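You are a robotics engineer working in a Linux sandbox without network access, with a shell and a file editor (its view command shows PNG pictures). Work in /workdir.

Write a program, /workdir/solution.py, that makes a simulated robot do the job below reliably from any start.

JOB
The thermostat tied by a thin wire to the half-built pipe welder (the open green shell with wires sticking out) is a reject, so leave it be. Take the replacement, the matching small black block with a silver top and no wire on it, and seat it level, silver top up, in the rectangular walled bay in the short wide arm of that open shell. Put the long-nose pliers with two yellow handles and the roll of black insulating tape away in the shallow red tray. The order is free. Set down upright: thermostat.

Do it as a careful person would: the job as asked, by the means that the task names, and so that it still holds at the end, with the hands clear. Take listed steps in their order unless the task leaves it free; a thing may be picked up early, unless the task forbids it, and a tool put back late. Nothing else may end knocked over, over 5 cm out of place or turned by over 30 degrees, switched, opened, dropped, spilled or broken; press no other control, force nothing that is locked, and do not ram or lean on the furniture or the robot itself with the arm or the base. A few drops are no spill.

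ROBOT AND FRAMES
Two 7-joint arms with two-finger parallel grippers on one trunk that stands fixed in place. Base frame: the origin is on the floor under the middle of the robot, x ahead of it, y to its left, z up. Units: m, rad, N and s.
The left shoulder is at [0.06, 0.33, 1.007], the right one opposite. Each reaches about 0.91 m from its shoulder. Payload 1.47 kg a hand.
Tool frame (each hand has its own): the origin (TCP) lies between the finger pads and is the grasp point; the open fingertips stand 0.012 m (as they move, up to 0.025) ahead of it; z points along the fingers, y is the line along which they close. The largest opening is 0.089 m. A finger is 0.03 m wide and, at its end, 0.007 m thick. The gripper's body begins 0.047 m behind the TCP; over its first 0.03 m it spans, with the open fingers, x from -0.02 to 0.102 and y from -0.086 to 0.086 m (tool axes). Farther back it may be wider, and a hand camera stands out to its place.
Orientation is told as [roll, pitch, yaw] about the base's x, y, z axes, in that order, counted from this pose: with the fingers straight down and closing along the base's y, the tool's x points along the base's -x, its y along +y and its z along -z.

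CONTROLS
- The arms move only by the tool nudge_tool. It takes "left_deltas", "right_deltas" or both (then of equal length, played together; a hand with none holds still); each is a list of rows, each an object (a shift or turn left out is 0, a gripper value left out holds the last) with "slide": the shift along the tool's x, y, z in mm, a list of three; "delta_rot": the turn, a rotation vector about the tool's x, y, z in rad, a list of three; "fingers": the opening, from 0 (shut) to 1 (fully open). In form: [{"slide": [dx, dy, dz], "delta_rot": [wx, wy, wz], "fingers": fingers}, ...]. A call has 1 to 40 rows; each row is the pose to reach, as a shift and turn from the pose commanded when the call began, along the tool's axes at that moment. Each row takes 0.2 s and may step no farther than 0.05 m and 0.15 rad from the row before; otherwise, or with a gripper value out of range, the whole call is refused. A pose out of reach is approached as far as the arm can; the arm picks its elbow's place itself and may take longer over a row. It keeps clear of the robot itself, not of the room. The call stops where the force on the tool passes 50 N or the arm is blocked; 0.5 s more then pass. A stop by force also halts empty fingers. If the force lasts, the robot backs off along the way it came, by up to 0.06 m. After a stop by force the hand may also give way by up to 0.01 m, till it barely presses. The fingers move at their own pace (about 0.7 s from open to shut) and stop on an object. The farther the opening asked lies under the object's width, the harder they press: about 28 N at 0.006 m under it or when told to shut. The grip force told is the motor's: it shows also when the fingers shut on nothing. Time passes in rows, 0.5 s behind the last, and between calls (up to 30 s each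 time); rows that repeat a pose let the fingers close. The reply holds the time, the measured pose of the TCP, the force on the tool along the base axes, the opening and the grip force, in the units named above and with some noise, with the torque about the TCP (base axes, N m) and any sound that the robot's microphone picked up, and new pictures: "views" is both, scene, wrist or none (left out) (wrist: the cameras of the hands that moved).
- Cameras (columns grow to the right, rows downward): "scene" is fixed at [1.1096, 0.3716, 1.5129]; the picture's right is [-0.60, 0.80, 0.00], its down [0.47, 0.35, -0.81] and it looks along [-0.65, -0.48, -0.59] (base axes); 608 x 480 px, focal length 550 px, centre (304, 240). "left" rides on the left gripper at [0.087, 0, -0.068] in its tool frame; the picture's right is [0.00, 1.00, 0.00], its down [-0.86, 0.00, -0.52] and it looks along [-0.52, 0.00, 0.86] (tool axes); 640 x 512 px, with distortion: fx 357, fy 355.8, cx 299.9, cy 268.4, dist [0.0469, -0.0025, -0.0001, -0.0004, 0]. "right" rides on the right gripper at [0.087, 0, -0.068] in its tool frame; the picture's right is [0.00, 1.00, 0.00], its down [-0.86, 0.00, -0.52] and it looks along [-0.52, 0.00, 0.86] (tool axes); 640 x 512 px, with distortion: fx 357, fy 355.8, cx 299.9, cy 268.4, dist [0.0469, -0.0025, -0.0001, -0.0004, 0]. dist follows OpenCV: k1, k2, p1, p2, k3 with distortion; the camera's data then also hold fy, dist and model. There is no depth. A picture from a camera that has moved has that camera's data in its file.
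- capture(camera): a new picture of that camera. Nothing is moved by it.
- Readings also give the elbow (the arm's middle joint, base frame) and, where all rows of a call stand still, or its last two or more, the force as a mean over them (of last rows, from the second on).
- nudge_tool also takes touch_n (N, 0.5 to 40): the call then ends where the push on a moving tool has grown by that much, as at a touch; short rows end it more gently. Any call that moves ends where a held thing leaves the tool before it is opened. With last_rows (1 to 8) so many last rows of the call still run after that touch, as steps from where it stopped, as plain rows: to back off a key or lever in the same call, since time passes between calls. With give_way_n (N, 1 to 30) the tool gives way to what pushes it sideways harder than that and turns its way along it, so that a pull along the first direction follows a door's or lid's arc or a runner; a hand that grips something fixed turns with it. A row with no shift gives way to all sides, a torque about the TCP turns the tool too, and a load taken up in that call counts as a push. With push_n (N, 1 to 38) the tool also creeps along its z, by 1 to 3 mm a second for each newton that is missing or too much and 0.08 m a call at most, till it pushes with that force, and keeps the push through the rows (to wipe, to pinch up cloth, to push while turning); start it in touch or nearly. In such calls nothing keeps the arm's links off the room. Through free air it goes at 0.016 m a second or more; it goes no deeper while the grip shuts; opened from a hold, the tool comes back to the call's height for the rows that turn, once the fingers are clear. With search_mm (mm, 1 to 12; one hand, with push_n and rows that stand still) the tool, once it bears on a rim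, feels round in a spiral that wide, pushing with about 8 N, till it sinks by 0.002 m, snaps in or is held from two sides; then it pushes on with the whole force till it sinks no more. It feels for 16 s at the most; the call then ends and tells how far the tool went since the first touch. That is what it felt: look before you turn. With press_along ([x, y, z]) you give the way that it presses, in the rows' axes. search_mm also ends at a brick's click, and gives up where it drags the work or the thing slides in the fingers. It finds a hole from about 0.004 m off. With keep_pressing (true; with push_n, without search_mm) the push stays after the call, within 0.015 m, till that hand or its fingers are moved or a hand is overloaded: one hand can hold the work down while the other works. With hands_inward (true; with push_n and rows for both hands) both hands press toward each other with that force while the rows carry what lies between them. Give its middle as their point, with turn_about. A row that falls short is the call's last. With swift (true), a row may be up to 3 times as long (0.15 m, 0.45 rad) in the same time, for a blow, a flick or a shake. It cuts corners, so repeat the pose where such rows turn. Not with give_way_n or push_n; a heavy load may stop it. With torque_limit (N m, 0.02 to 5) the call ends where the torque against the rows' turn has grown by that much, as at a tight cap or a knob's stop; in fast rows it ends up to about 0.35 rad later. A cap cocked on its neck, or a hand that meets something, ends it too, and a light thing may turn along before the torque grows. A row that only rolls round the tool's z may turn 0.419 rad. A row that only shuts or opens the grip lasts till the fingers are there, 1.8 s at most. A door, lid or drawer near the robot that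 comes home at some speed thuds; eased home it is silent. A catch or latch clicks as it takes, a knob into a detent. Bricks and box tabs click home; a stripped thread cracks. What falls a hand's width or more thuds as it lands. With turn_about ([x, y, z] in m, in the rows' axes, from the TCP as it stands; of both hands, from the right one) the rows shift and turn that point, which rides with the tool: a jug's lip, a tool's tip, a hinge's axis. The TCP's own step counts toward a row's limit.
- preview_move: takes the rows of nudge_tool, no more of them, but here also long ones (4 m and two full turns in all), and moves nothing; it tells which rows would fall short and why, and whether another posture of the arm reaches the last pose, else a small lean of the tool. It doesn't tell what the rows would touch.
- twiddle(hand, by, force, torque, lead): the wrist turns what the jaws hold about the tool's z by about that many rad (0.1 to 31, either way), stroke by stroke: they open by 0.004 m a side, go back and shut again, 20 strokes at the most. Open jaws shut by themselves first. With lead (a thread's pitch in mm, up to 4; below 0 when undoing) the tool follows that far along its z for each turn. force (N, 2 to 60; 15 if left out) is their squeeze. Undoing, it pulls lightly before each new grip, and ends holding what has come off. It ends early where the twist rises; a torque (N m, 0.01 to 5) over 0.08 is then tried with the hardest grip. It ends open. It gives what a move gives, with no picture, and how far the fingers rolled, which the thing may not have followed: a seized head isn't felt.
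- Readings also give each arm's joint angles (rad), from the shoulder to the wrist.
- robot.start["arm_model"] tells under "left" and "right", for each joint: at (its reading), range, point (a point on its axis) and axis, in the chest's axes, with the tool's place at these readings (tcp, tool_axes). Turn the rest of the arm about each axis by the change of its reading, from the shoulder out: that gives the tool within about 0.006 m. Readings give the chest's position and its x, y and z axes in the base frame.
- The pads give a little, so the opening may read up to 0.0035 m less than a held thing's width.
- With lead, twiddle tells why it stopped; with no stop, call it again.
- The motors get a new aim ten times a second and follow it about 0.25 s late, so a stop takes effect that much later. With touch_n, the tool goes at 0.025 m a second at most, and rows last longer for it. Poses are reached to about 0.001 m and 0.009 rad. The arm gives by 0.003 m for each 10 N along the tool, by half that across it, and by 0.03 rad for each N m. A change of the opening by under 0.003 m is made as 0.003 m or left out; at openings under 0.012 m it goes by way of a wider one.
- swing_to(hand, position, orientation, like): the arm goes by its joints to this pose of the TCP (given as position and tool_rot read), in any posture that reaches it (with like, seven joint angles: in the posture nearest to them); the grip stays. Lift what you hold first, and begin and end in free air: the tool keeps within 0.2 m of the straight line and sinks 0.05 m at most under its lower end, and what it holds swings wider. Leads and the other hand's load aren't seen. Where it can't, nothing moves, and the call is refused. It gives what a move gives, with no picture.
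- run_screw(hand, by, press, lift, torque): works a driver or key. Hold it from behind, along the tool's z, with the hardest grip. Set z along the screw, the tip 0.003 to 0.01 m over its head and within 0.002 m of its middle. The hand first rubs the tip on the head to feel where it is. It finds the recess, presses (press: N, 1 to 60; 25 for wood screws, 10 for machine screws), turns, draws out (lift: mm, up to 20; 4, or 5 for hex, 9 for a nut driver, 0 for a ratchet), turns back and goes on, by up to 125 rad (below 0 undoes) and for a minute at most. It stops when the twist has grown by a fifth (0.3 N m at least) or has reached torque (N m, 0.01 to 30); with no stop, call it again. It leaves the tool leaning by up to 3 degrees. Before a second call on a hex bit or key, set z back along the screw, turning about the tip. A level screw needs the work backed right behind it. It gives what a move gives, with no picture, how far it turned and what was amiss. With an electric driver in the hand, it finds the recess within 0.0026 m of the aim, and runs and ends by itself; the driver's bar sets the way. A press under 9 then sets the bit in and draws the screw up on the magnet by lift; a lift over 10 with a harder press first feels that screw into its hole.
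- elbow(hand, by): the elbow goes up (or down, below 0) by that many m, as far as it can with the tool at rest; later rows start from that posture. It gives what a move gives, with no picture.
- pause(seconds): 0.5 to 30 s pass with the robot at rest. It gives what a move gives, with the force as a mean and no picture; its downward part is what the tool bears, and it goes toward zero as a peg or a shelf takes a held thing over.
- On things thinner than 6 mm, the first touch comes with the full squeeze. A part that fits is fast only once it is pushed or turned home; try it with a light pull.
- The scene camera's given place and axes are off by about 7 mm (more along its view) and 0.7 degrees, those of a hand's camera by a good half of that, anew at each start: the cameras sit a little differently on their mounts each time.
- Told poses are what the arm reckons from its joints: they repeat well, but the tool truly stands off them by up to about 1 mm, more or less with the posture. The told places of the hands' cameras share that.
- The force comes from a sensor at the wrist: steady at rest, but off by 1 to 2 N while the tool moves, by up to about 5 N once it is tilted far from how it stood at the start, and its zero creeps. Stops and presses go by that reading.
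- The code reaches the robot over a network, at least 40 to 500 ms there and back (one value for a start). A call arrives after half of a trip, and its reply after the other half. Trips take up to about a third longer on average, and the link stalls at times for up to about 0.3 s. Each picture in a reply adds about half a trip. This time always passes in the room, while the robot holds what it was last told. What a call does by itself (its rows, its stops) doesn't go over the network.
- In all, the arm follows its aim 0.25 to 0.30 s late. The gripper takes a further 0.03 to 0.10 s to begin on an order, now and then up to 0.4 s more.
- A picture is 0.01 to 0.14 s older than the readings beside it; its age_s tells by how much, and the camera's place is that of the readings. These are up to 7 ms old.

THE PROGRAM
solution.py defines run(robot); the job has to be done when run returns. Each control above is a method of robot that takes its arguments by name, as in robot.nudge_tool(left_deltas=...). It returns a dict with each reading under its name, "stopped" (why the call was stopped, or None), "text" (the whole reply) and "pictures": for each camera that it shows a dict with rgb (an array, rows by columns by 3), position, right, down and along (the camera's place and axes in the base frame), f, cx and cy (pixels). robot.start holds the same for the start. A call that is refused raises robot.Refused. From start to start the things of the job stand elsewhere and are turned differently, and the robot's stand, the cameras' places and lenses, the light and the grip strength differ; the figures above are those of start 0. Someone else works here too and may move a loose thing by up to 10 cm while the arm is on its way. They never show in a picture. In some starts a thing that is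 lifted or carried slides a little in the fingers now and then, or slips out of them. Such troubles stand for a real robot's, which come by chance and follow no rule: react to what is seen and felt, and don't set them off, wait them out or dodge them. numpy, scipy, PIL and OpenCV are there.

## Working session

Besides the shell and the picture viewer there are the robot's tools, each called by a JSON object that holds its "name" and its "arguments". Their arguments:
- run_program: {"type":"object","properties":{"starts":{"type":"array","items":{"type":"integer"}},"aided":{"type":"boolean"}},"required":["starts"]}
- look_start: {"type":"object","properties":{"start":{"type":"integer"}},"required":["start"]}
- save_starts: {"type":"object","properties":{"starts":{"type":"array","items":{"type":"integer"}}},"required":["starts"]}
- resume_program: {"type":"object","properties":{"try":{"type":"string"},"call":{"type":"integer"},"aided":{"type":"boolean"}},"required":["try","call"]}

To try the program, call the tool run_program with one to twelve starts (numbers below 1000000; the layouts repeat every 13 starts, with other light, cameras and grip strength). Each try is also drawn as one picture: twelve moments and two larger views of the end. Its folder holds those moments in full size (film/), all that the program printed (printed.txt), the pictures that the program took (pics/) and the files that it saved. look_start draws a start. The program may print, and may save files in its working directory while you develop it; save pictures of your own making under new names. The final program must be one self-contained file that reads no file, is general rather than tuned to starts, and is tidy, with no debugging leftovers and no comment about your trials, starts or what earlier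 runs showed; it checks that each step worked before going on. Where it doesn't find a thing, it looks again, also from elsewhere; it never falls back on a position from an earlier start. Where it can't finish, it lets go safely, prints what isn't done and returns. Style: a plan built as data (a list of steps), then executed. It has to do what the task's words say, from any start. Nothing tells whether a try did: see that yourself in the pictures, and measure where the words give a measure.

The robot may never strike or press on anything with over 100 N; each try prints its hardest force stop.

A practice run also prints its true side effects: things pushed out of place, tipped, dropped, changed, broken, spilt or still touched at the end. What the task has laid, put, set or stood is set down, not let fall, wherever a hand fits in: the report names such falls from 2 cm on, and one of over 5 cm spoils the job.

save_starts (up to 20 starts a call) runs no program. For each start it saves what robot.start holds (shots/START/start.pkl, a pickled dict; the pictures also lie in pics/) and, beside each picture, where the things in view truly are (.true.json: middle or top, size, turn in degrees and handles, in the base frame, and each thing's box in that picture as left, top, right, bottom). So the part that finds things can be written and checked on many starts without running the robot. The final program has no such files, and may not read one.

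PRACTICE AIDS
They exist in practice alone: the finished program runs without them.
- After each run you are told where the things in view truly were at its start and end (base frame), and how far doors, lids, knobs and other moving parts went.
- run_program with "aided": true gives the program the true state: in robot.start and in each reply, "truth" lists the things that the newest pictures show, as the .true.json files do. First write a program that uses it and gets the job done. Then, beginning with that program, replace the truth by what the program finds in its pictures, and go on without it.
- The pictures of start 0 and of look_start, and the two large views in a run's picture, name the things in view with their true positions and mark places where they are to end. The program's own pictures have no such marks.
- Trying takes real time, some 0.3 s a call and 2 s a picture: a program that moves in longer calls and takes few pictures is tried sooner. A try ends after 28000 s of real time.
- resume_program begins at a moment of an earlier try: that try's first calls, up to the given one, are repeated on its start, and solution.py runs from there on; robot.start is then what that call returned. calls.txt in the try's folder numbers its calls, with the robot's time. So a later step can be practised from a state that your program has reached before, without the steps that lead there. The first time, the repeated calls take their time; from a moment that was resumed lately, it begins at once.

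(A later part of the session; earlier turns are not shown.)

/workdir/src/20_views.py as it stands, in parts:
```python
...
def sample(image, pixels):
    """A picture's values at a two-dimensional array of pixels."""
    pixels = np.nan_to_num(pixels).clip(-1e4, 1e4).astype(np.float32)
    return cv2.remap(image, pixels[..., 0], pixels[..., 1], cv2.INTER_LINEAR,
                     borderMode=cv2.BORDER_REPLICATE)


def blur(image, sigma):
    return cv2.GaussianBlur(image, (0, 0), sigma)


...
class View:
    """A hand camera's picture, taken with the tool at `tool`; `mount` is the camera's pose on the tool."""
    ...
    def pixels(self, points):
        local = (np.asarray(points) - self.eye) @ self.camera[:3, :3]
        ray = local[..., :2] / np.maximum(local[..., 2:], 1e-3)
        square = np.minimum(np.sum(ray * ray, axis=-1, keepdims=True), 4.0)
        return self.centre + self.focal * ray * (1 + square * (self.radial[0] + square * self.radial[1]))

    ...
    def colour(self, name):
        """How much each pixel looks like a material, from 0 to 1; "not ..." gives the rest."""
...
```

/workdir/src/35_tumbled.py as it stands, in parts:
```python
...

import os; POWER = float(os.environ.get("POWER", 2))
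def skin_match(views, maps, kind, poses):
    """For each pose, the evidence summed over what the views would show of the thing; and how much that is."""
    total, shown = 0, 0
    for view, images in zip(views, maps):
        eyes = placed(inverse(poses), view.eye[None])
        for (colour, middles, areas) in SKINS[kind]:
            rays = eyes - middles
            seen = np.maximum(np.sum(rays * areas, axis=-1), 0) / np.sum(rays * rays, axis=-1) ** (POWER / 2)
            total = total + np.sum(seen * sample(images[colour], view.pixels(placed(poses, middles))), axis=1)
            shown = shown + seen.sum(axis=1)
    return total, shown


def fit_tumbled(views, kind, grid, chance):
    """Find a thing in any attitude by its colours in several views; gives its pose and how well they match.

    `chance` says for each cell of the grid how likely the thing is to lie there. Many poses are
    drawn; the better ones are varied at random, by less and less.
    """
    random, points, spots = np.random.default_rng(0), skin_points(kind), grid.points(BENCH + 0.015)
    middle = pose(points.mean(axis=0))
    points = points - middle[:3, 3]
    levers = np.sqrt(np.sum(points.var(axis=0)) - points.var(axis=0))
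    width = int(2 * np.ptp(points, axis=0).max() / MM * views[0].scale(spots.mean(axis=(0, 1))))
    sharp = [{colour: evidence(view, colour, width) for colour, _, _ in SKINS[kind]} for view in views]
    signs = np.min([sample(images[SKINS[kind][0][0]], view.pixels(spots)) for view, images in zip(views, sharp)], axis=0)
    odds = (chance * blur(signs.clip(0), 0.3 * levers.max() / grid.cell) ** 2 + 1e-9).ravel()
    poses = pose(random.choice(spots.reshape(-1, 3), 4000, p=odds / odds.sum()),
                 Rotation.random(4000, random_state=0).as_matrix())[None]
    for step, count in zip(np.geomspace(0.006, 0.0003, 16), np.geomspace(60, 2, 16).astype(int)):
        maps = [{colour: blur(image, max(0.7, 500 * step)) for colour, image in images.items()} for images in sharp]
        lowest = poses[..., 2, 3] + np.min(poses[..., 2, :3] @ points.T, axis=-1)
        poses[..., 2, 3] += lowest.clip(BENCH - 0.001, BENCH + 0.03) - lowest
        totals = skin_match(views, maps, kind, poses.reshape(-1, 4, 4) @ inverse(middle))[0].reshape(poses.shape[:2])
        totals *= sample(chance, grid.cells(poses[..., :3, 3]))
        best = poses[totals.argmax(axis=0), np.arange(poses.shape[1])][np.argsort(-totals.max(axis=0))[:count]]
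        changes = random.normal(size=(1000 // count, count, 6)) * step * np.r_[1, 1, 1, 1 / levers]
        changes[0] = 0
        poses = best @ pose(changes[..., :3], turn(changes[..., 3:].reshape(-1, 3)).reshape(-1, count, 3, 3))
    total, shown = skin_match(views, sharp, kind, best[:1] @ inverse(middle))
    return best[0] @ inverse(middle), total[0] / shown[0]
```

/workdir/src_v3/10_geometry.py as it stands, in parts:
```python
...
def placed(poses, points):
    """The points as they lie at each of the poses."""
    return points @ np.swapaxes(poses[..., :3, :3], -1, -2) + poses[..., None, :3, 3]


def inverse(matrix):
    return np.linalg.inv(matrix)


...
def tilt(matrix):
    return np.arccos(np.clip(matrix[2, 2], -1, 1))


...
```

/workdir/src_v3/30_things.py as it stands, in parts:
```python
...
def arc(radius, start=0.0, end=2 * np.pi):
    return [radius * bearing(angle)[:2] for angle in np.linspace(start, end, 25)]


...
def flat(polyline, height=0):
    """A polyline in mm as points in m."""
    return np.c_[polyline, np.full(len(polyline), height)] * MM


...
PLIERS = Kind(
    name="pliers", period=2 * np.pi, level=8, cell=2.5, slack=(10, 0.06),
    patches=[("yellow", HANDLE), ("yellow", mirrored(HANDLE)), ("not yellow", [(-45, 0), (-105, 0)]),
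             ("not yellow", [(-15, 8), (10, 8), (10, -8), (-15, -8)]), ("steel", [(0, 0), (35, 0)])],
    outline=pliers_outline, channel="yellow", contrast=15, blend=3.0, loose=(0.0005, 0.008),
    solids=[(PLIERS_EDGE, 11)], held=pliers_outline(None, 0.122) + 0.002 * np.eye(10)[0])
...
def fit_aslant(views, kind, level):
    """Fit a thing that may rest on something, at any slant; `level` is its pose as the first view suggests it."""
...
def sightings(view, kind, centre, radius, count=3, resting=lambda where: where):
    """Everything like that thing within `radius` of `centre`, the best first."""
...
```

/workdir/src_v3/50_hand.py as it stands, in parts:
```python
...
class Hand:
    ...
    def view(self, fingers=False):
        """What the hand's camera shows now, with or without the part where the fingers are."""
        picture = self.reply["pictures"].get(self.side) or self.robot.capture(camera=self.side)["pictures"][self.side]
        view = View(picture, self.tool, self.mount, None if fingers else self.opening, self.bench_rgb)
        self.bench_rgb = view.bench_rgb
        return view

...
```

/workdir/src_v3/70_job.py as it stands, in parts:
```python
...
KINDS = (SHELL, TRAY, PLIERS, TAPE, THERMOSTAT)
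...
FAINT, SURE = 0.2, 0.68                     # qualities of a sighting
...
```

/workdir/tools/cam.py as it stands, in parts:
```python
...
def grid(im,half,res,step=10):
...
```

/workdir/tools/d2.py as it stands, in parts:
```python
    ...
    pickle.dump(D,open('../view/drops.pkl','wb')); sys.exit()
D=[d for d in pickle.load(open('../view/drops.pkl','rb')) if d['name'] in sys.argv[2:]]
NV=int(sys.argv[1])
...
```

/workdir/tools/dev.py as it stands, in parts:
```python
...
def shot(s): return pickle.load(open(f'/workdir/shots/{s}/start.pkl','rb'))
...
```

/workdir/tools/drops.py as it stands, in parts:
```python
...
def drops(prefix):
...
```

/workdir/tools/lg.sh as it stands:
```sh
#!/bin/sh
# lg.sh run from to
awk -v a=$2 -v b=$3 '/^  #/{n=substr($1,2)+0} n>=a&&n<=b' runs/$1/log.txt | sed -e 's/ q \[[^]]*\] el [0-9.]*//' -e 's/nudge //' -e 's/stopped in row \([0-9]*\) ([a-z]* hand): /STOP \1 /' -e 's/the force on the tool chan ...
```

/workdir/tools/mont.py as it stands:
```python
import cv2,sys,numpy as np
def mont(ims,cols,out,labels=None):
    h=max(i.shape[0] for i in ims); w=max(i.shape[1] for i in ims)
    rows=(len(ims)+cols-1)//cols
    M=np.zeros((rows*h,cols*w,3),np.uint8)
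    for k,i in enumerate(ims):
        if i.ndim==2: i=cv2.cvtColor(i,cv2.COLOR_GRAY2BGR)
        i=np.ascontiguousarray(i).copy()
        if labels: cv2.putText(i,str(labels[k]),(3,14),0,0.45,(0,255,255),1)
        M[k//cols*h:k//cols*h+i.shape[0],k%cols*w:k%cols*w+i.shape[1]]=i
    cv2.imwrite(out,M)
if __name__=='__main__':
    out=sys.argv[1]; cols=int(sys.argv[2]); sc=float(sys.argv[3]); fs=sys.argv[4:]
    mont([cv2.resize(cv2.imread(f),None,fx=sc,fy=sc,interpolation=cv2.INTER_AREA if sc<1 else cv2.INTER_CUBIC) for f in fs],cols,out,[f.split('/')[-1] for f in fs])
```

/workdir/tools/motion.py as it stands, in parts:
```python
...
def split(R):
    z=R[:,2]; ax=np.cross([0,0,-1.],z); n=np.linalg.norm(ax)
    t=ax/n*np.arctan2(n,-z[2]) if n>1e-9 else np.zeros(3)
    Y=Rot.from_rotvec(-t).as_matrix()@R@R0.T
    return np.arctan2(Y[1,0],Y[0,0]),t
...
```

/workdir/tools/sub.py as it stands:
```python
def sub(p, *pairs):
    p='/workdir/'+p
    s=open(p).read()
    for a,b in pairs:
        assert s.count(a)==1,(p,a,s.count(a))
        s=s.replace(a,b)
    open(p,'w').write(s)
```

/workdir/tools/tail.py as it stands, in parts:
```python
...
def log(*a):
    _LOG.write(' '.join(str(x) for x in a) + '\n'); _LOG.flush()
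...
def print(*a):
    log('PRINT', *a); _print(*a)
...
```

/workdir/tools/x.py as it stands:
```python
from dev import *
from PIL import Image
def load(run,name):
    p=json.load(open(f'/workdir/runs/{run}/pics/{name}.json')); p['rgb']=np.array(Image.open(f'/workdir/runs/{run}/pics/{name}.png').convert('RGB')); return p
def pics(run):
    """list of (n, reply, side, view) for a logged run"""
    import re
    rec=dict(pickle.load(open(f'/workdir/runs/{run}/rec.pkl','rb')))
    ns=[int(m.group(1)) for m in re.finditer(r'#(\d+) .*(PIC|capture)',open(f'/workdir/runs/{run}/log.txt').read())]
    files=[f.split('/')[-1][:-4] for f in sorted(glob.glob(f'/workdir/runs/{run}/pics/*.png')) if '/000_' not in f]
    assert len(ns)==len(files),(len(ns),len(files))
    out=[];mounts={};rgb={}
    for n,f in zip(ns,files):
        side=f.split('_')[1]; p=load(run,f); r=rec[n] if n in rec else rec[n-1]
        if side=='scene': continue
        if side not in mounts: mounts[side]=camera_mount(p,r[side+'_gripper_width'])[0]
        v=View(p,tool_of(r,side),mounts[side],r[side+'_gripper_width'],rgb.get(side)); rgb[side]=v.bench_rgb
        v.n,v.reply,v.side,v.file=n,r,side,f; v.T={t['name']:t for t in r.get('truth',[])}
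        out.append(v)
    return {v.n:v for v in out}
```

View /workdir/view/a.png

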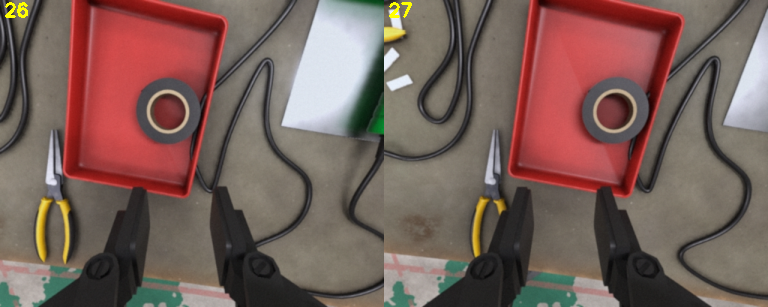

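```bash
cd /workdir/tools; cat > d4.py <<'E'
from drops import *
def mk(d):
    v=View.__new__(View); v.__dict__.update(d); v.rgb=v.rgb.astype(np.float32); v.clear=v.clear.astype(np.float32); v.colours={}; return v
for d in pickle.load(open('../view/drops.pkl','rb')):
    if d['name']!='tape' or d['tilt']>30: continue
    v=mk(d['views'][0]); c=np.array(eval(re.search(r'\[.*?\]',d['truth']).group(0)))
    r,g,b=cv2.split(np.log((blur(v.rgb,0.7)+8)/v.bench_rgb)); cool=b-(r+g)/2; light=(r+g+b)/3
    px=v.pixels(c+flat(arc(25),9.5))[None]; pb=v.pixels(np.mgrid[0.62:0.85:0.01,-0.4:0:0.01,.8:.8:1j].reshape(3,-1).T)[None]; ok=(sample(v.colour('bench'),pb)>.9)&(sample(v.clear,pb)>.9)
    print(d['run'],d['n'],*[f'{n} {np.median(sample(m,px)):.2f}' for n,m in (('cool',cool),('light',light),('rosy',r-g),('black',v.colour('black')),('bench',v.colour('bench')),('steel',v.colour('steel')))],'bench cool',np.percentile(sample(cool,pb)[ok],[10,50,90]))
E
python d4.py
```

```text
022_start3 43 cool 0.17 light -0.28 rosy -0.04 black 1.00 bench 0.00 steel 1.00 bench cool [-0.02 -0.    0.03]
022_start9 25 cool 0.17 light -0.49 rosy -0.04 black 1.00 bench 0.00 steel 0.37 bench cool [-0.01  0.    0.02]
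022_start3 26 cool 0.16 light -0.35 rosy -0.04 black 1.00 bench 0.00 steel 0.84 bench cool [-0.02 -0.    0.03]
022_start8 105 cool 0.17 light -0.39 rosy -0.04 black 1.00 bench 0.00 steel 0.68 bench cool [-0.01  0.    0.03]
022_start8 89 cool 0.16 light -0.40 rosy -0.04 black 1.00 bench 0.00 steel 0.67 bench cool [-0.02  0.    0.03]
022_start8 64 cool 0.17 light -0.45 rosy -0.04 black 1.00 bench 0.00 steel 0.49 bench cool [-0.02  0.    0.03]
022_start5 41 cool 0.16 light -0.54 rosy -0.02 black 1.00 bench 0.02 steel 0.19 bench cool [-0.02 -0.    0.03]
022_start9 39 cool 0.16 light -0.64 rosy -0.03 black 1.00 bench 0.00 steel 0.00 bench cool [-0.02 -0.    0.01]
```

```bash
cd /workdir; python - <<'E'
import sys; sys.path.insert(0,'tools')
from sub import sub
sub('src/35_tumbled.py',
('0.3 * levers.max() / grid.cell) ** 2 + 1e-9','0.6 * levers.max() / grid.cell) ** 3 + 1e-12'),
('import os; POWER = float(os.environ.get("POWER", 2))\n',''),
('''            rays = eyes - middles
            seen = np.maximum(np.sum(rays * areas, axis=-1), 0) / np.sum(rays * rays, axis=-1) ** (POWER / 2)
''','''            seen = np.maximum(eyes @ areas.T - np.sum(middles * areas, axis=1), 0) / distances
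'''),
('''        eyes = placed(inverse(poses), view.eye[None])
        for (colour, middles, areas) in''','''        eyes = placed(inverse(poses), view.eye[None])[:, 0]
        distances = np.linalg.norm(eyes, axis=1, keepdims=True)
        for colour, middles, areas in'''))
sub('tools/d2.py',("D=[d for d in pickle.load(open('../view/drops.pkl','rb')) if d['name'] in sys.argv[2:]]","import os; _rng=np.random.default_rng; np.random.default_rng=lambda s: _rng(int(os.environ.get('SEED',0)))\nD=[d for d in pickle.load(open('../view/drops.pkl','rb')) if d['name'] in sys.argv[2:] and min(d['tilt'],180-d['tilt'])>=int(os.environ.get('MIN',0))]"))
E
cd tools; for s in 0 1 2; do MIN=4 SEED=$s python d2.py 2 thermostat tape pliers | sed 's/ d[0-9]* [0-9]*s//' > ../view/s$s.txt; done; paste ../view/s0.txt <(cut -d' ' -f3- ../view/s1.txt) <(cut -d' ' -f3- ../view/s2.txt)
```

```text
plie 10:87 t12>11 s0.66 e[1 1 1]	t12>12 s0.67 e[2 1 0]	t12>11 s0.67 e[1 1 0]
plie 5:55 t12>11 s0.65 e[0 1 0]	t12>10 s0.64 e[ 0  2 -2]	t12>11 s0.65 e[0 1 0]
plie 4:65 t13>8 s0.68 e[3 1 9]	t13>14 s0.71 e[2 0 0]	t13>9 s0.69 e[2 1 6]
plie 4:49 t22>20 s0.72 e[3 1 2]	t22>20 s0.72 e[4 1 3]	t22>20 s0.71 e[4 1 3]
plie 9:68 t28>27 s0.72 e[2 0 1]	t28>26 s0.71 e[2 0 3]	t28>27 s0.71 e[2 0 3]
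plie 1:105 t40>38 s0.64 e[1 0 2]	t40>38 s0.63 e[0 0 4]	t40>38 s0.64 e[1 0 3]
plie 3:73 t68>65 s0.55 e[ 4 -2  2]	t68>65 s0.54 e[ 6 -2  4]	t68>66 s0.54 e[ 2 -2  2]
tape 3:26 t5>8 s0.74 e[ 0 -1  1]	t5>7 s0.74 e[ 0 -1  0]	t5>6 s0.74 e[ 0 -1  0]
tape 8:105 t18>16 s0.77 e[ 1 -1  1]	t18>16 s0.77 e[ 1 -1  2]	t18>17 s0.77 e[ 1 -1  2]
tape 8:89 t19>16 s0.78 e[0 0 0]	t19>16 s0.78 e[0 0 0]	t19>17 s0.77 e[0 0 0]
tape 8:64 t20>18 s0.82 e[ 0 -1  1]	t20>18 s0.82 e[ 0 -1  1]	t20>17 s0.82 e[ 0 -1  1]
tape 5:41 t27>25 s0.82 e[1 0 0]	t27>25 s0.82 e[1 0 1]	t27>24 s0.82 e[1 0 0]
tape 9:39 t28>25 s0.89 e[1 0 0]	t28>25 s0.89 e[1 0 1]	t28>25 s0.89 e[1 0 1]
tape 4:35 t43>42 s0.75 e[0 0 0]	t43>42 s0.75 e[0 0 0]	t43>42 s0.75 e[0 1 0]
tape 10:26 t44>42 s0.74 e[0 1 1]	t44>43 s0.74 e[0 1 0]	t44>43 s0.74 e[0 0 0]
tape 0:46 t63>62 s0.77 e[0 0 1]	t63>62 s0.77 e[0 0 0]	t63>62 s0.77 e[0 0 1]
tape 1:64 t89>89 s0.74 e[ 0  0 -1]	t89>89 s0.74 e[0 0 0]	t89>89 s0.74 e[0 0 0]
ther 0:33 t137>138 s0.67 e[0 1 0]	t137>138 s0.66 e[ 0  1 -1]	t137>137 s0.67 e[0 1 0]
ther 5:28 t130>130 s0.64 e[-1 -1  1]	t130>130 s0.64 e[-1 -1  1]	t130>131 s0.64 e[-1 -1  1]
ther 10:13 t60>64 s0.74 e[0 0 0]	t60>66 s0.72 e[0 0 0]	t60>62 s0.72 e[0 0 0]
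ther 4:22 t118>107 s0.49 e[ 1 -2 -1]	t118>121 s0.43 e[-1  1 -1]	t118>120 s0.44 e[-1  1  0]
ther 3:13 t83>90 s0.76 e[0 1 0]	t83>90 s0.75 e[-1  0  0]	t83>89 s0.77 e[0 0 0]
ther 9:13 t83>100 s0.72 e[-2  3 -2]	t83>99 s0.73 e[-2  3 -2]	t83>100 s0.72 e[-2  3 -2]
ther 1:51 t88>94 s0.87 e[1 0 0]	t88>95 s0.88 e[1 0 0]	t88>95 s0.88 e[1 0 0]
ther 8:51 t88>88 s0.66 e[1 0 0]	t88>88 s0.66 e[ 1  0 -1]	t88>86 s0.64 e[0 0 0]
plie 24:67 t67>68 s0.50 e[2 1 3]	t67>68 s0.50 e[2 1 3]	t67>68 s0.50 e[2 2 1]
plie 27:51 t39>38 s0.64 e[2 0 2]	t39>37 s0.63 e[1 1 9]	t39>37 s0.63 e[0 0 6]
```

```bash
cd /workdir/tools; cat > k1.py <<'E'
from dev import *
from scipy.optimize import least_squares
S=shot(0); M=S['arm_model']
for j in M['left']['joints'] if 'joints' in M['left'] else M['left']: print(j)
print({k:v for k,v in M['left'].items() if k!='joints'})
E
python k1.py
```

```text
at
range
point
axis
slides
tcp
tool_axes
{'at': [0.58695, -0.15324, 0.11467, 1.89857, 0.0178, 1.39504, -2.44468], 'range': [[-3.05433, 3.05433], [-2.02458, 2.05949], [-3.05433, 3.05433], [-0.05236, 3.15905], [-3.05433, 3.05433], [-1.65806, 3.10669], [-3.05433, 3.05433]], 'point': [[0.06, 0.33, 0.0], [0.06, 0.33, 0.0], [0.0227, 0.3548, 0.2896], [0.0623, 0.3212, 0.2975], [0.3304, 0.0949, 0.3141], [0.3304, 0.0949, 0.3141], [0.3887, 0.0461, 0.2171]], 'axis': [[0.0, 0.0, -1.0], [0.5538, 0.8326, 0.0], [0.1271, -0.0846, -0.9883], [0.6444, 0.7645, 0.0175], [-0.7549, 0.6323, 0.1745], [0.6421, 0.7666, 0.0], [-0.0003, 0.0003, 1.0]], 'slides': [False, False, False, False, False, False, False], 'tcp': [0.3887, 0.0461, 0.0673], 'tool_axes': [[-1.0, 0.0004, -0.0003], [0.0004, 1.0, -0.0003], [0.0003, -0.0003, -1.0]]}
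```

```bash
cd /workdir; tools/lg.sh 022_start5 58 70 210 | grep -v "spot"; cd tools; cat > d5.py <<'E'
from drops import *
from multiprocessing import Pool
cv2.setNumThreads(1)
K={k.name:k for k in KINDS}
def mk(d):
    v=View.__new__(View); v.__dict__.update(d); v.rgb=v.rgb.astype(np.float32); v.clear=v.clear.astype(np.float32); v.colours={}; return v
def one(d):
    vs=[mk(v) for v in d['views']][:2]; k=K[d['name']]; c=np.array(eval(re.findall(r'\[.*?\]',d['truth'])[-1 if k is PLIERS else 0]))
    f=[s for s in sightings(vs[0],k,c[:2],.03) if s.quality>FAINT]
    if not f: return f"{k.name[:4]} t{d['tilt']} none"
    w,s=fit_aslant(vs,k,f[0].pose)
    return f"{k.name[:4]} t{d['tilt']} q{f[0].quality:.2f} >{np.degrees(tilt(w)):.0f} s{s:.2f}"
D=[d for d in pickle.load(open('../view/drops.pkl','rb')) if d['tilt']>8]
print(*Pool(2).map(one,D),sep=' | ')
E
python d5.py
```

```text
  #58 177.3 r n=3 [0.661, -0.1854, 0.996] w 0.036 0.0 F [-0.3, 0.4, -0.2]  PIC 
LOCATED tray [ 718.2 -171.6  799.6    0.2   88.4] TRUE [0.718, -0.172, 0.815] yaw -92.0 tilt 0 [0.8, 0.83]
  #59 179.4 r n=4 [0.5608, -0.201, 0.9646] w 0.036 0.1 F [-0.2, 0.4, -0.2]  PIC 
  #60 181.8 r n=4 [0.6507, -0.1721, 0.9655] w 0.036 0.1 F [-0.2, 0.3, 0.0]  PIC 
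  #61 183.5 r n=3 [0.6019, -0.2078, 0.9653] w 0.036 0.0 F [-0.3, 0.4, 0.2]  PIC 
    aslant pliers support 0.87 at [ 679.5 -125.3  823.1   10.4  126.4] 3.7s TRUE [0.688, -0.152, 0.824] yaw -54.0 tilt 12 [0.679, -0.126, 0.825]
LOCATED pliers [ 679.5 -125.3  823.1   10.4  126.4] TRUE [0.688, -0.152, 0.824] yaw -54.0 tilt 12 [0.679, -0.126, 0.825]
PLAN pliers right Tray cost 2.2 pads [-62.    0.    4.5] open 61 lean 3 start [ 679.5 -125.3  823.1   10.4  126.4] place [ 698.1 -154.1  801.7    0.2  147.4] gaps pick 17.8 place 6.4 body 5.0 3.7s
  #62 194.5 r n=12 [0.7187, -0.1781, 0.8935] w 0.0612 0.1 F [-0.1, 0.3, 0.0]  PIC 
    refit pliers support 0.87 moved [ 0.7  1.2 -0.1 -0.  -2.7 -1.4] TRUE [0.688, -0.152, 0.824] yaw -54.0 tilt 12 [0.679, -0.126, 0.825]
  #63 195.8 r n=2 [0.7209, -0.1848, 0.869] w 0.0612 0.1 F [0.0, 0.4, 0.3]   
  #64 198.0 r n=7 [0.7189, -0.1796, 0.8443] w 0.0612 0.4 F [-0.1, 0.1, 0.7] touch  STOP 7 touch
PRINT put the long-nose pliers in the red tray: the fingers met something beside the pliers; looking again
  #65 199.4 r n=3 [0.7187, -0.181, 0.8848] w 0.0612 0.0 F [0.0, 0.5, 0.0]   
  #66 202.3 r n=11 [0.6603, -0.1856, 0.9956] w 0.036 0.1 F [-0.1, 0.5, 0.1]  PIC 
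LOCATED tray [ 718.  -171.5  799.5    0.3   88.4] TRUE [0.718, -0.172, 0.815] yaw -92.0 tilt 0 [0.8, 0.83]
  #67 203.9 r n=2 [0.6453, -0.1736, 0.9659] w 0.036 0.0 F [-0.1, 0.5, 0.4]  PIC 
  #68 205.5 r n=3 [0.597, -0.2085, 0.9648] w 0.036 0.1 F [0.0, 0.3, 0.2]  PIC 
    aslant pliers support 0.86 at [ 679.2 -125.9  825.6   11.4  126.5] 3.3s TRUE [0.688, -0.152, 0.824] yaw -54.0 tilt 12 [0.679, -0.126, 0.825]
LOCATED pliers [ 679.2 -125.9  825.6   11.4  126.5] TRUE [0.688, -0.152, 0.824] yaw -54.0 tilt 12 [0.679, -0.126, 0.825]
PLAN pliers right Tray cost 3.2 pads [-62.    0.    4.5] open 61 lean 10 start [ 679.2 -125.9  825.6   11.4  126.5] place [ 698.3 -154.4  801.7    0.3  147.4] gaps pick 16.0 place 6.0 body 5.0 3.7s
  #69 216.3 r n=12 [0.7183, -0.1756, 0.8961] w 0.0612 0.0 F [0.4, 0.3, 0.3]  PIC 
    refit pliers support 0.86 moved [-0.5  0.5 -0.4 -1.  -5.6 -4.7] TRUE [0.688, -0.152, 0.824] yaw -54.0 tilt 12 [0.679, -0.126, 0.825]
  #70 217.5 r n=2 [0.7247, -0.1845, 0.8704] w 0.0612 0.0 F [-0.2, 0.4, 0.5]   
plie t12 q0.51 >13 s0.89 | plie t12 q0.58 >11 s0.87 | plie t13 q0.47 >16 s0.88 | plie t22 q0.56 >21 s0.80 | plie t28 q0.58 >29 s0.79 | plie t40 q0.40 >41 s0.75 | plie t68 none | tape t18 q0.40 >21 s0.98 | tape t19 q0.39 >16 s0.98 | tape t20 q0.40 >18 s0.98 | tape t27 q0.71 >24 s0.98 | tape t28 q0.65 >26 s0.99 | tape t43 none | tape t44 none | tape t63 none | tape t89 none | ther t137 none | ther t130 q0.21 >29 s0.43 | ther t60 q0.27 >17 s0.32 | ther t118 q0.21 >9 s0.38 | ther t83 none | ther t83 none | ther t88 q0.24 >3 s0.29 | ther t88 none | plie t67 none | plie t39 q0.45 >40 s0.76
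```

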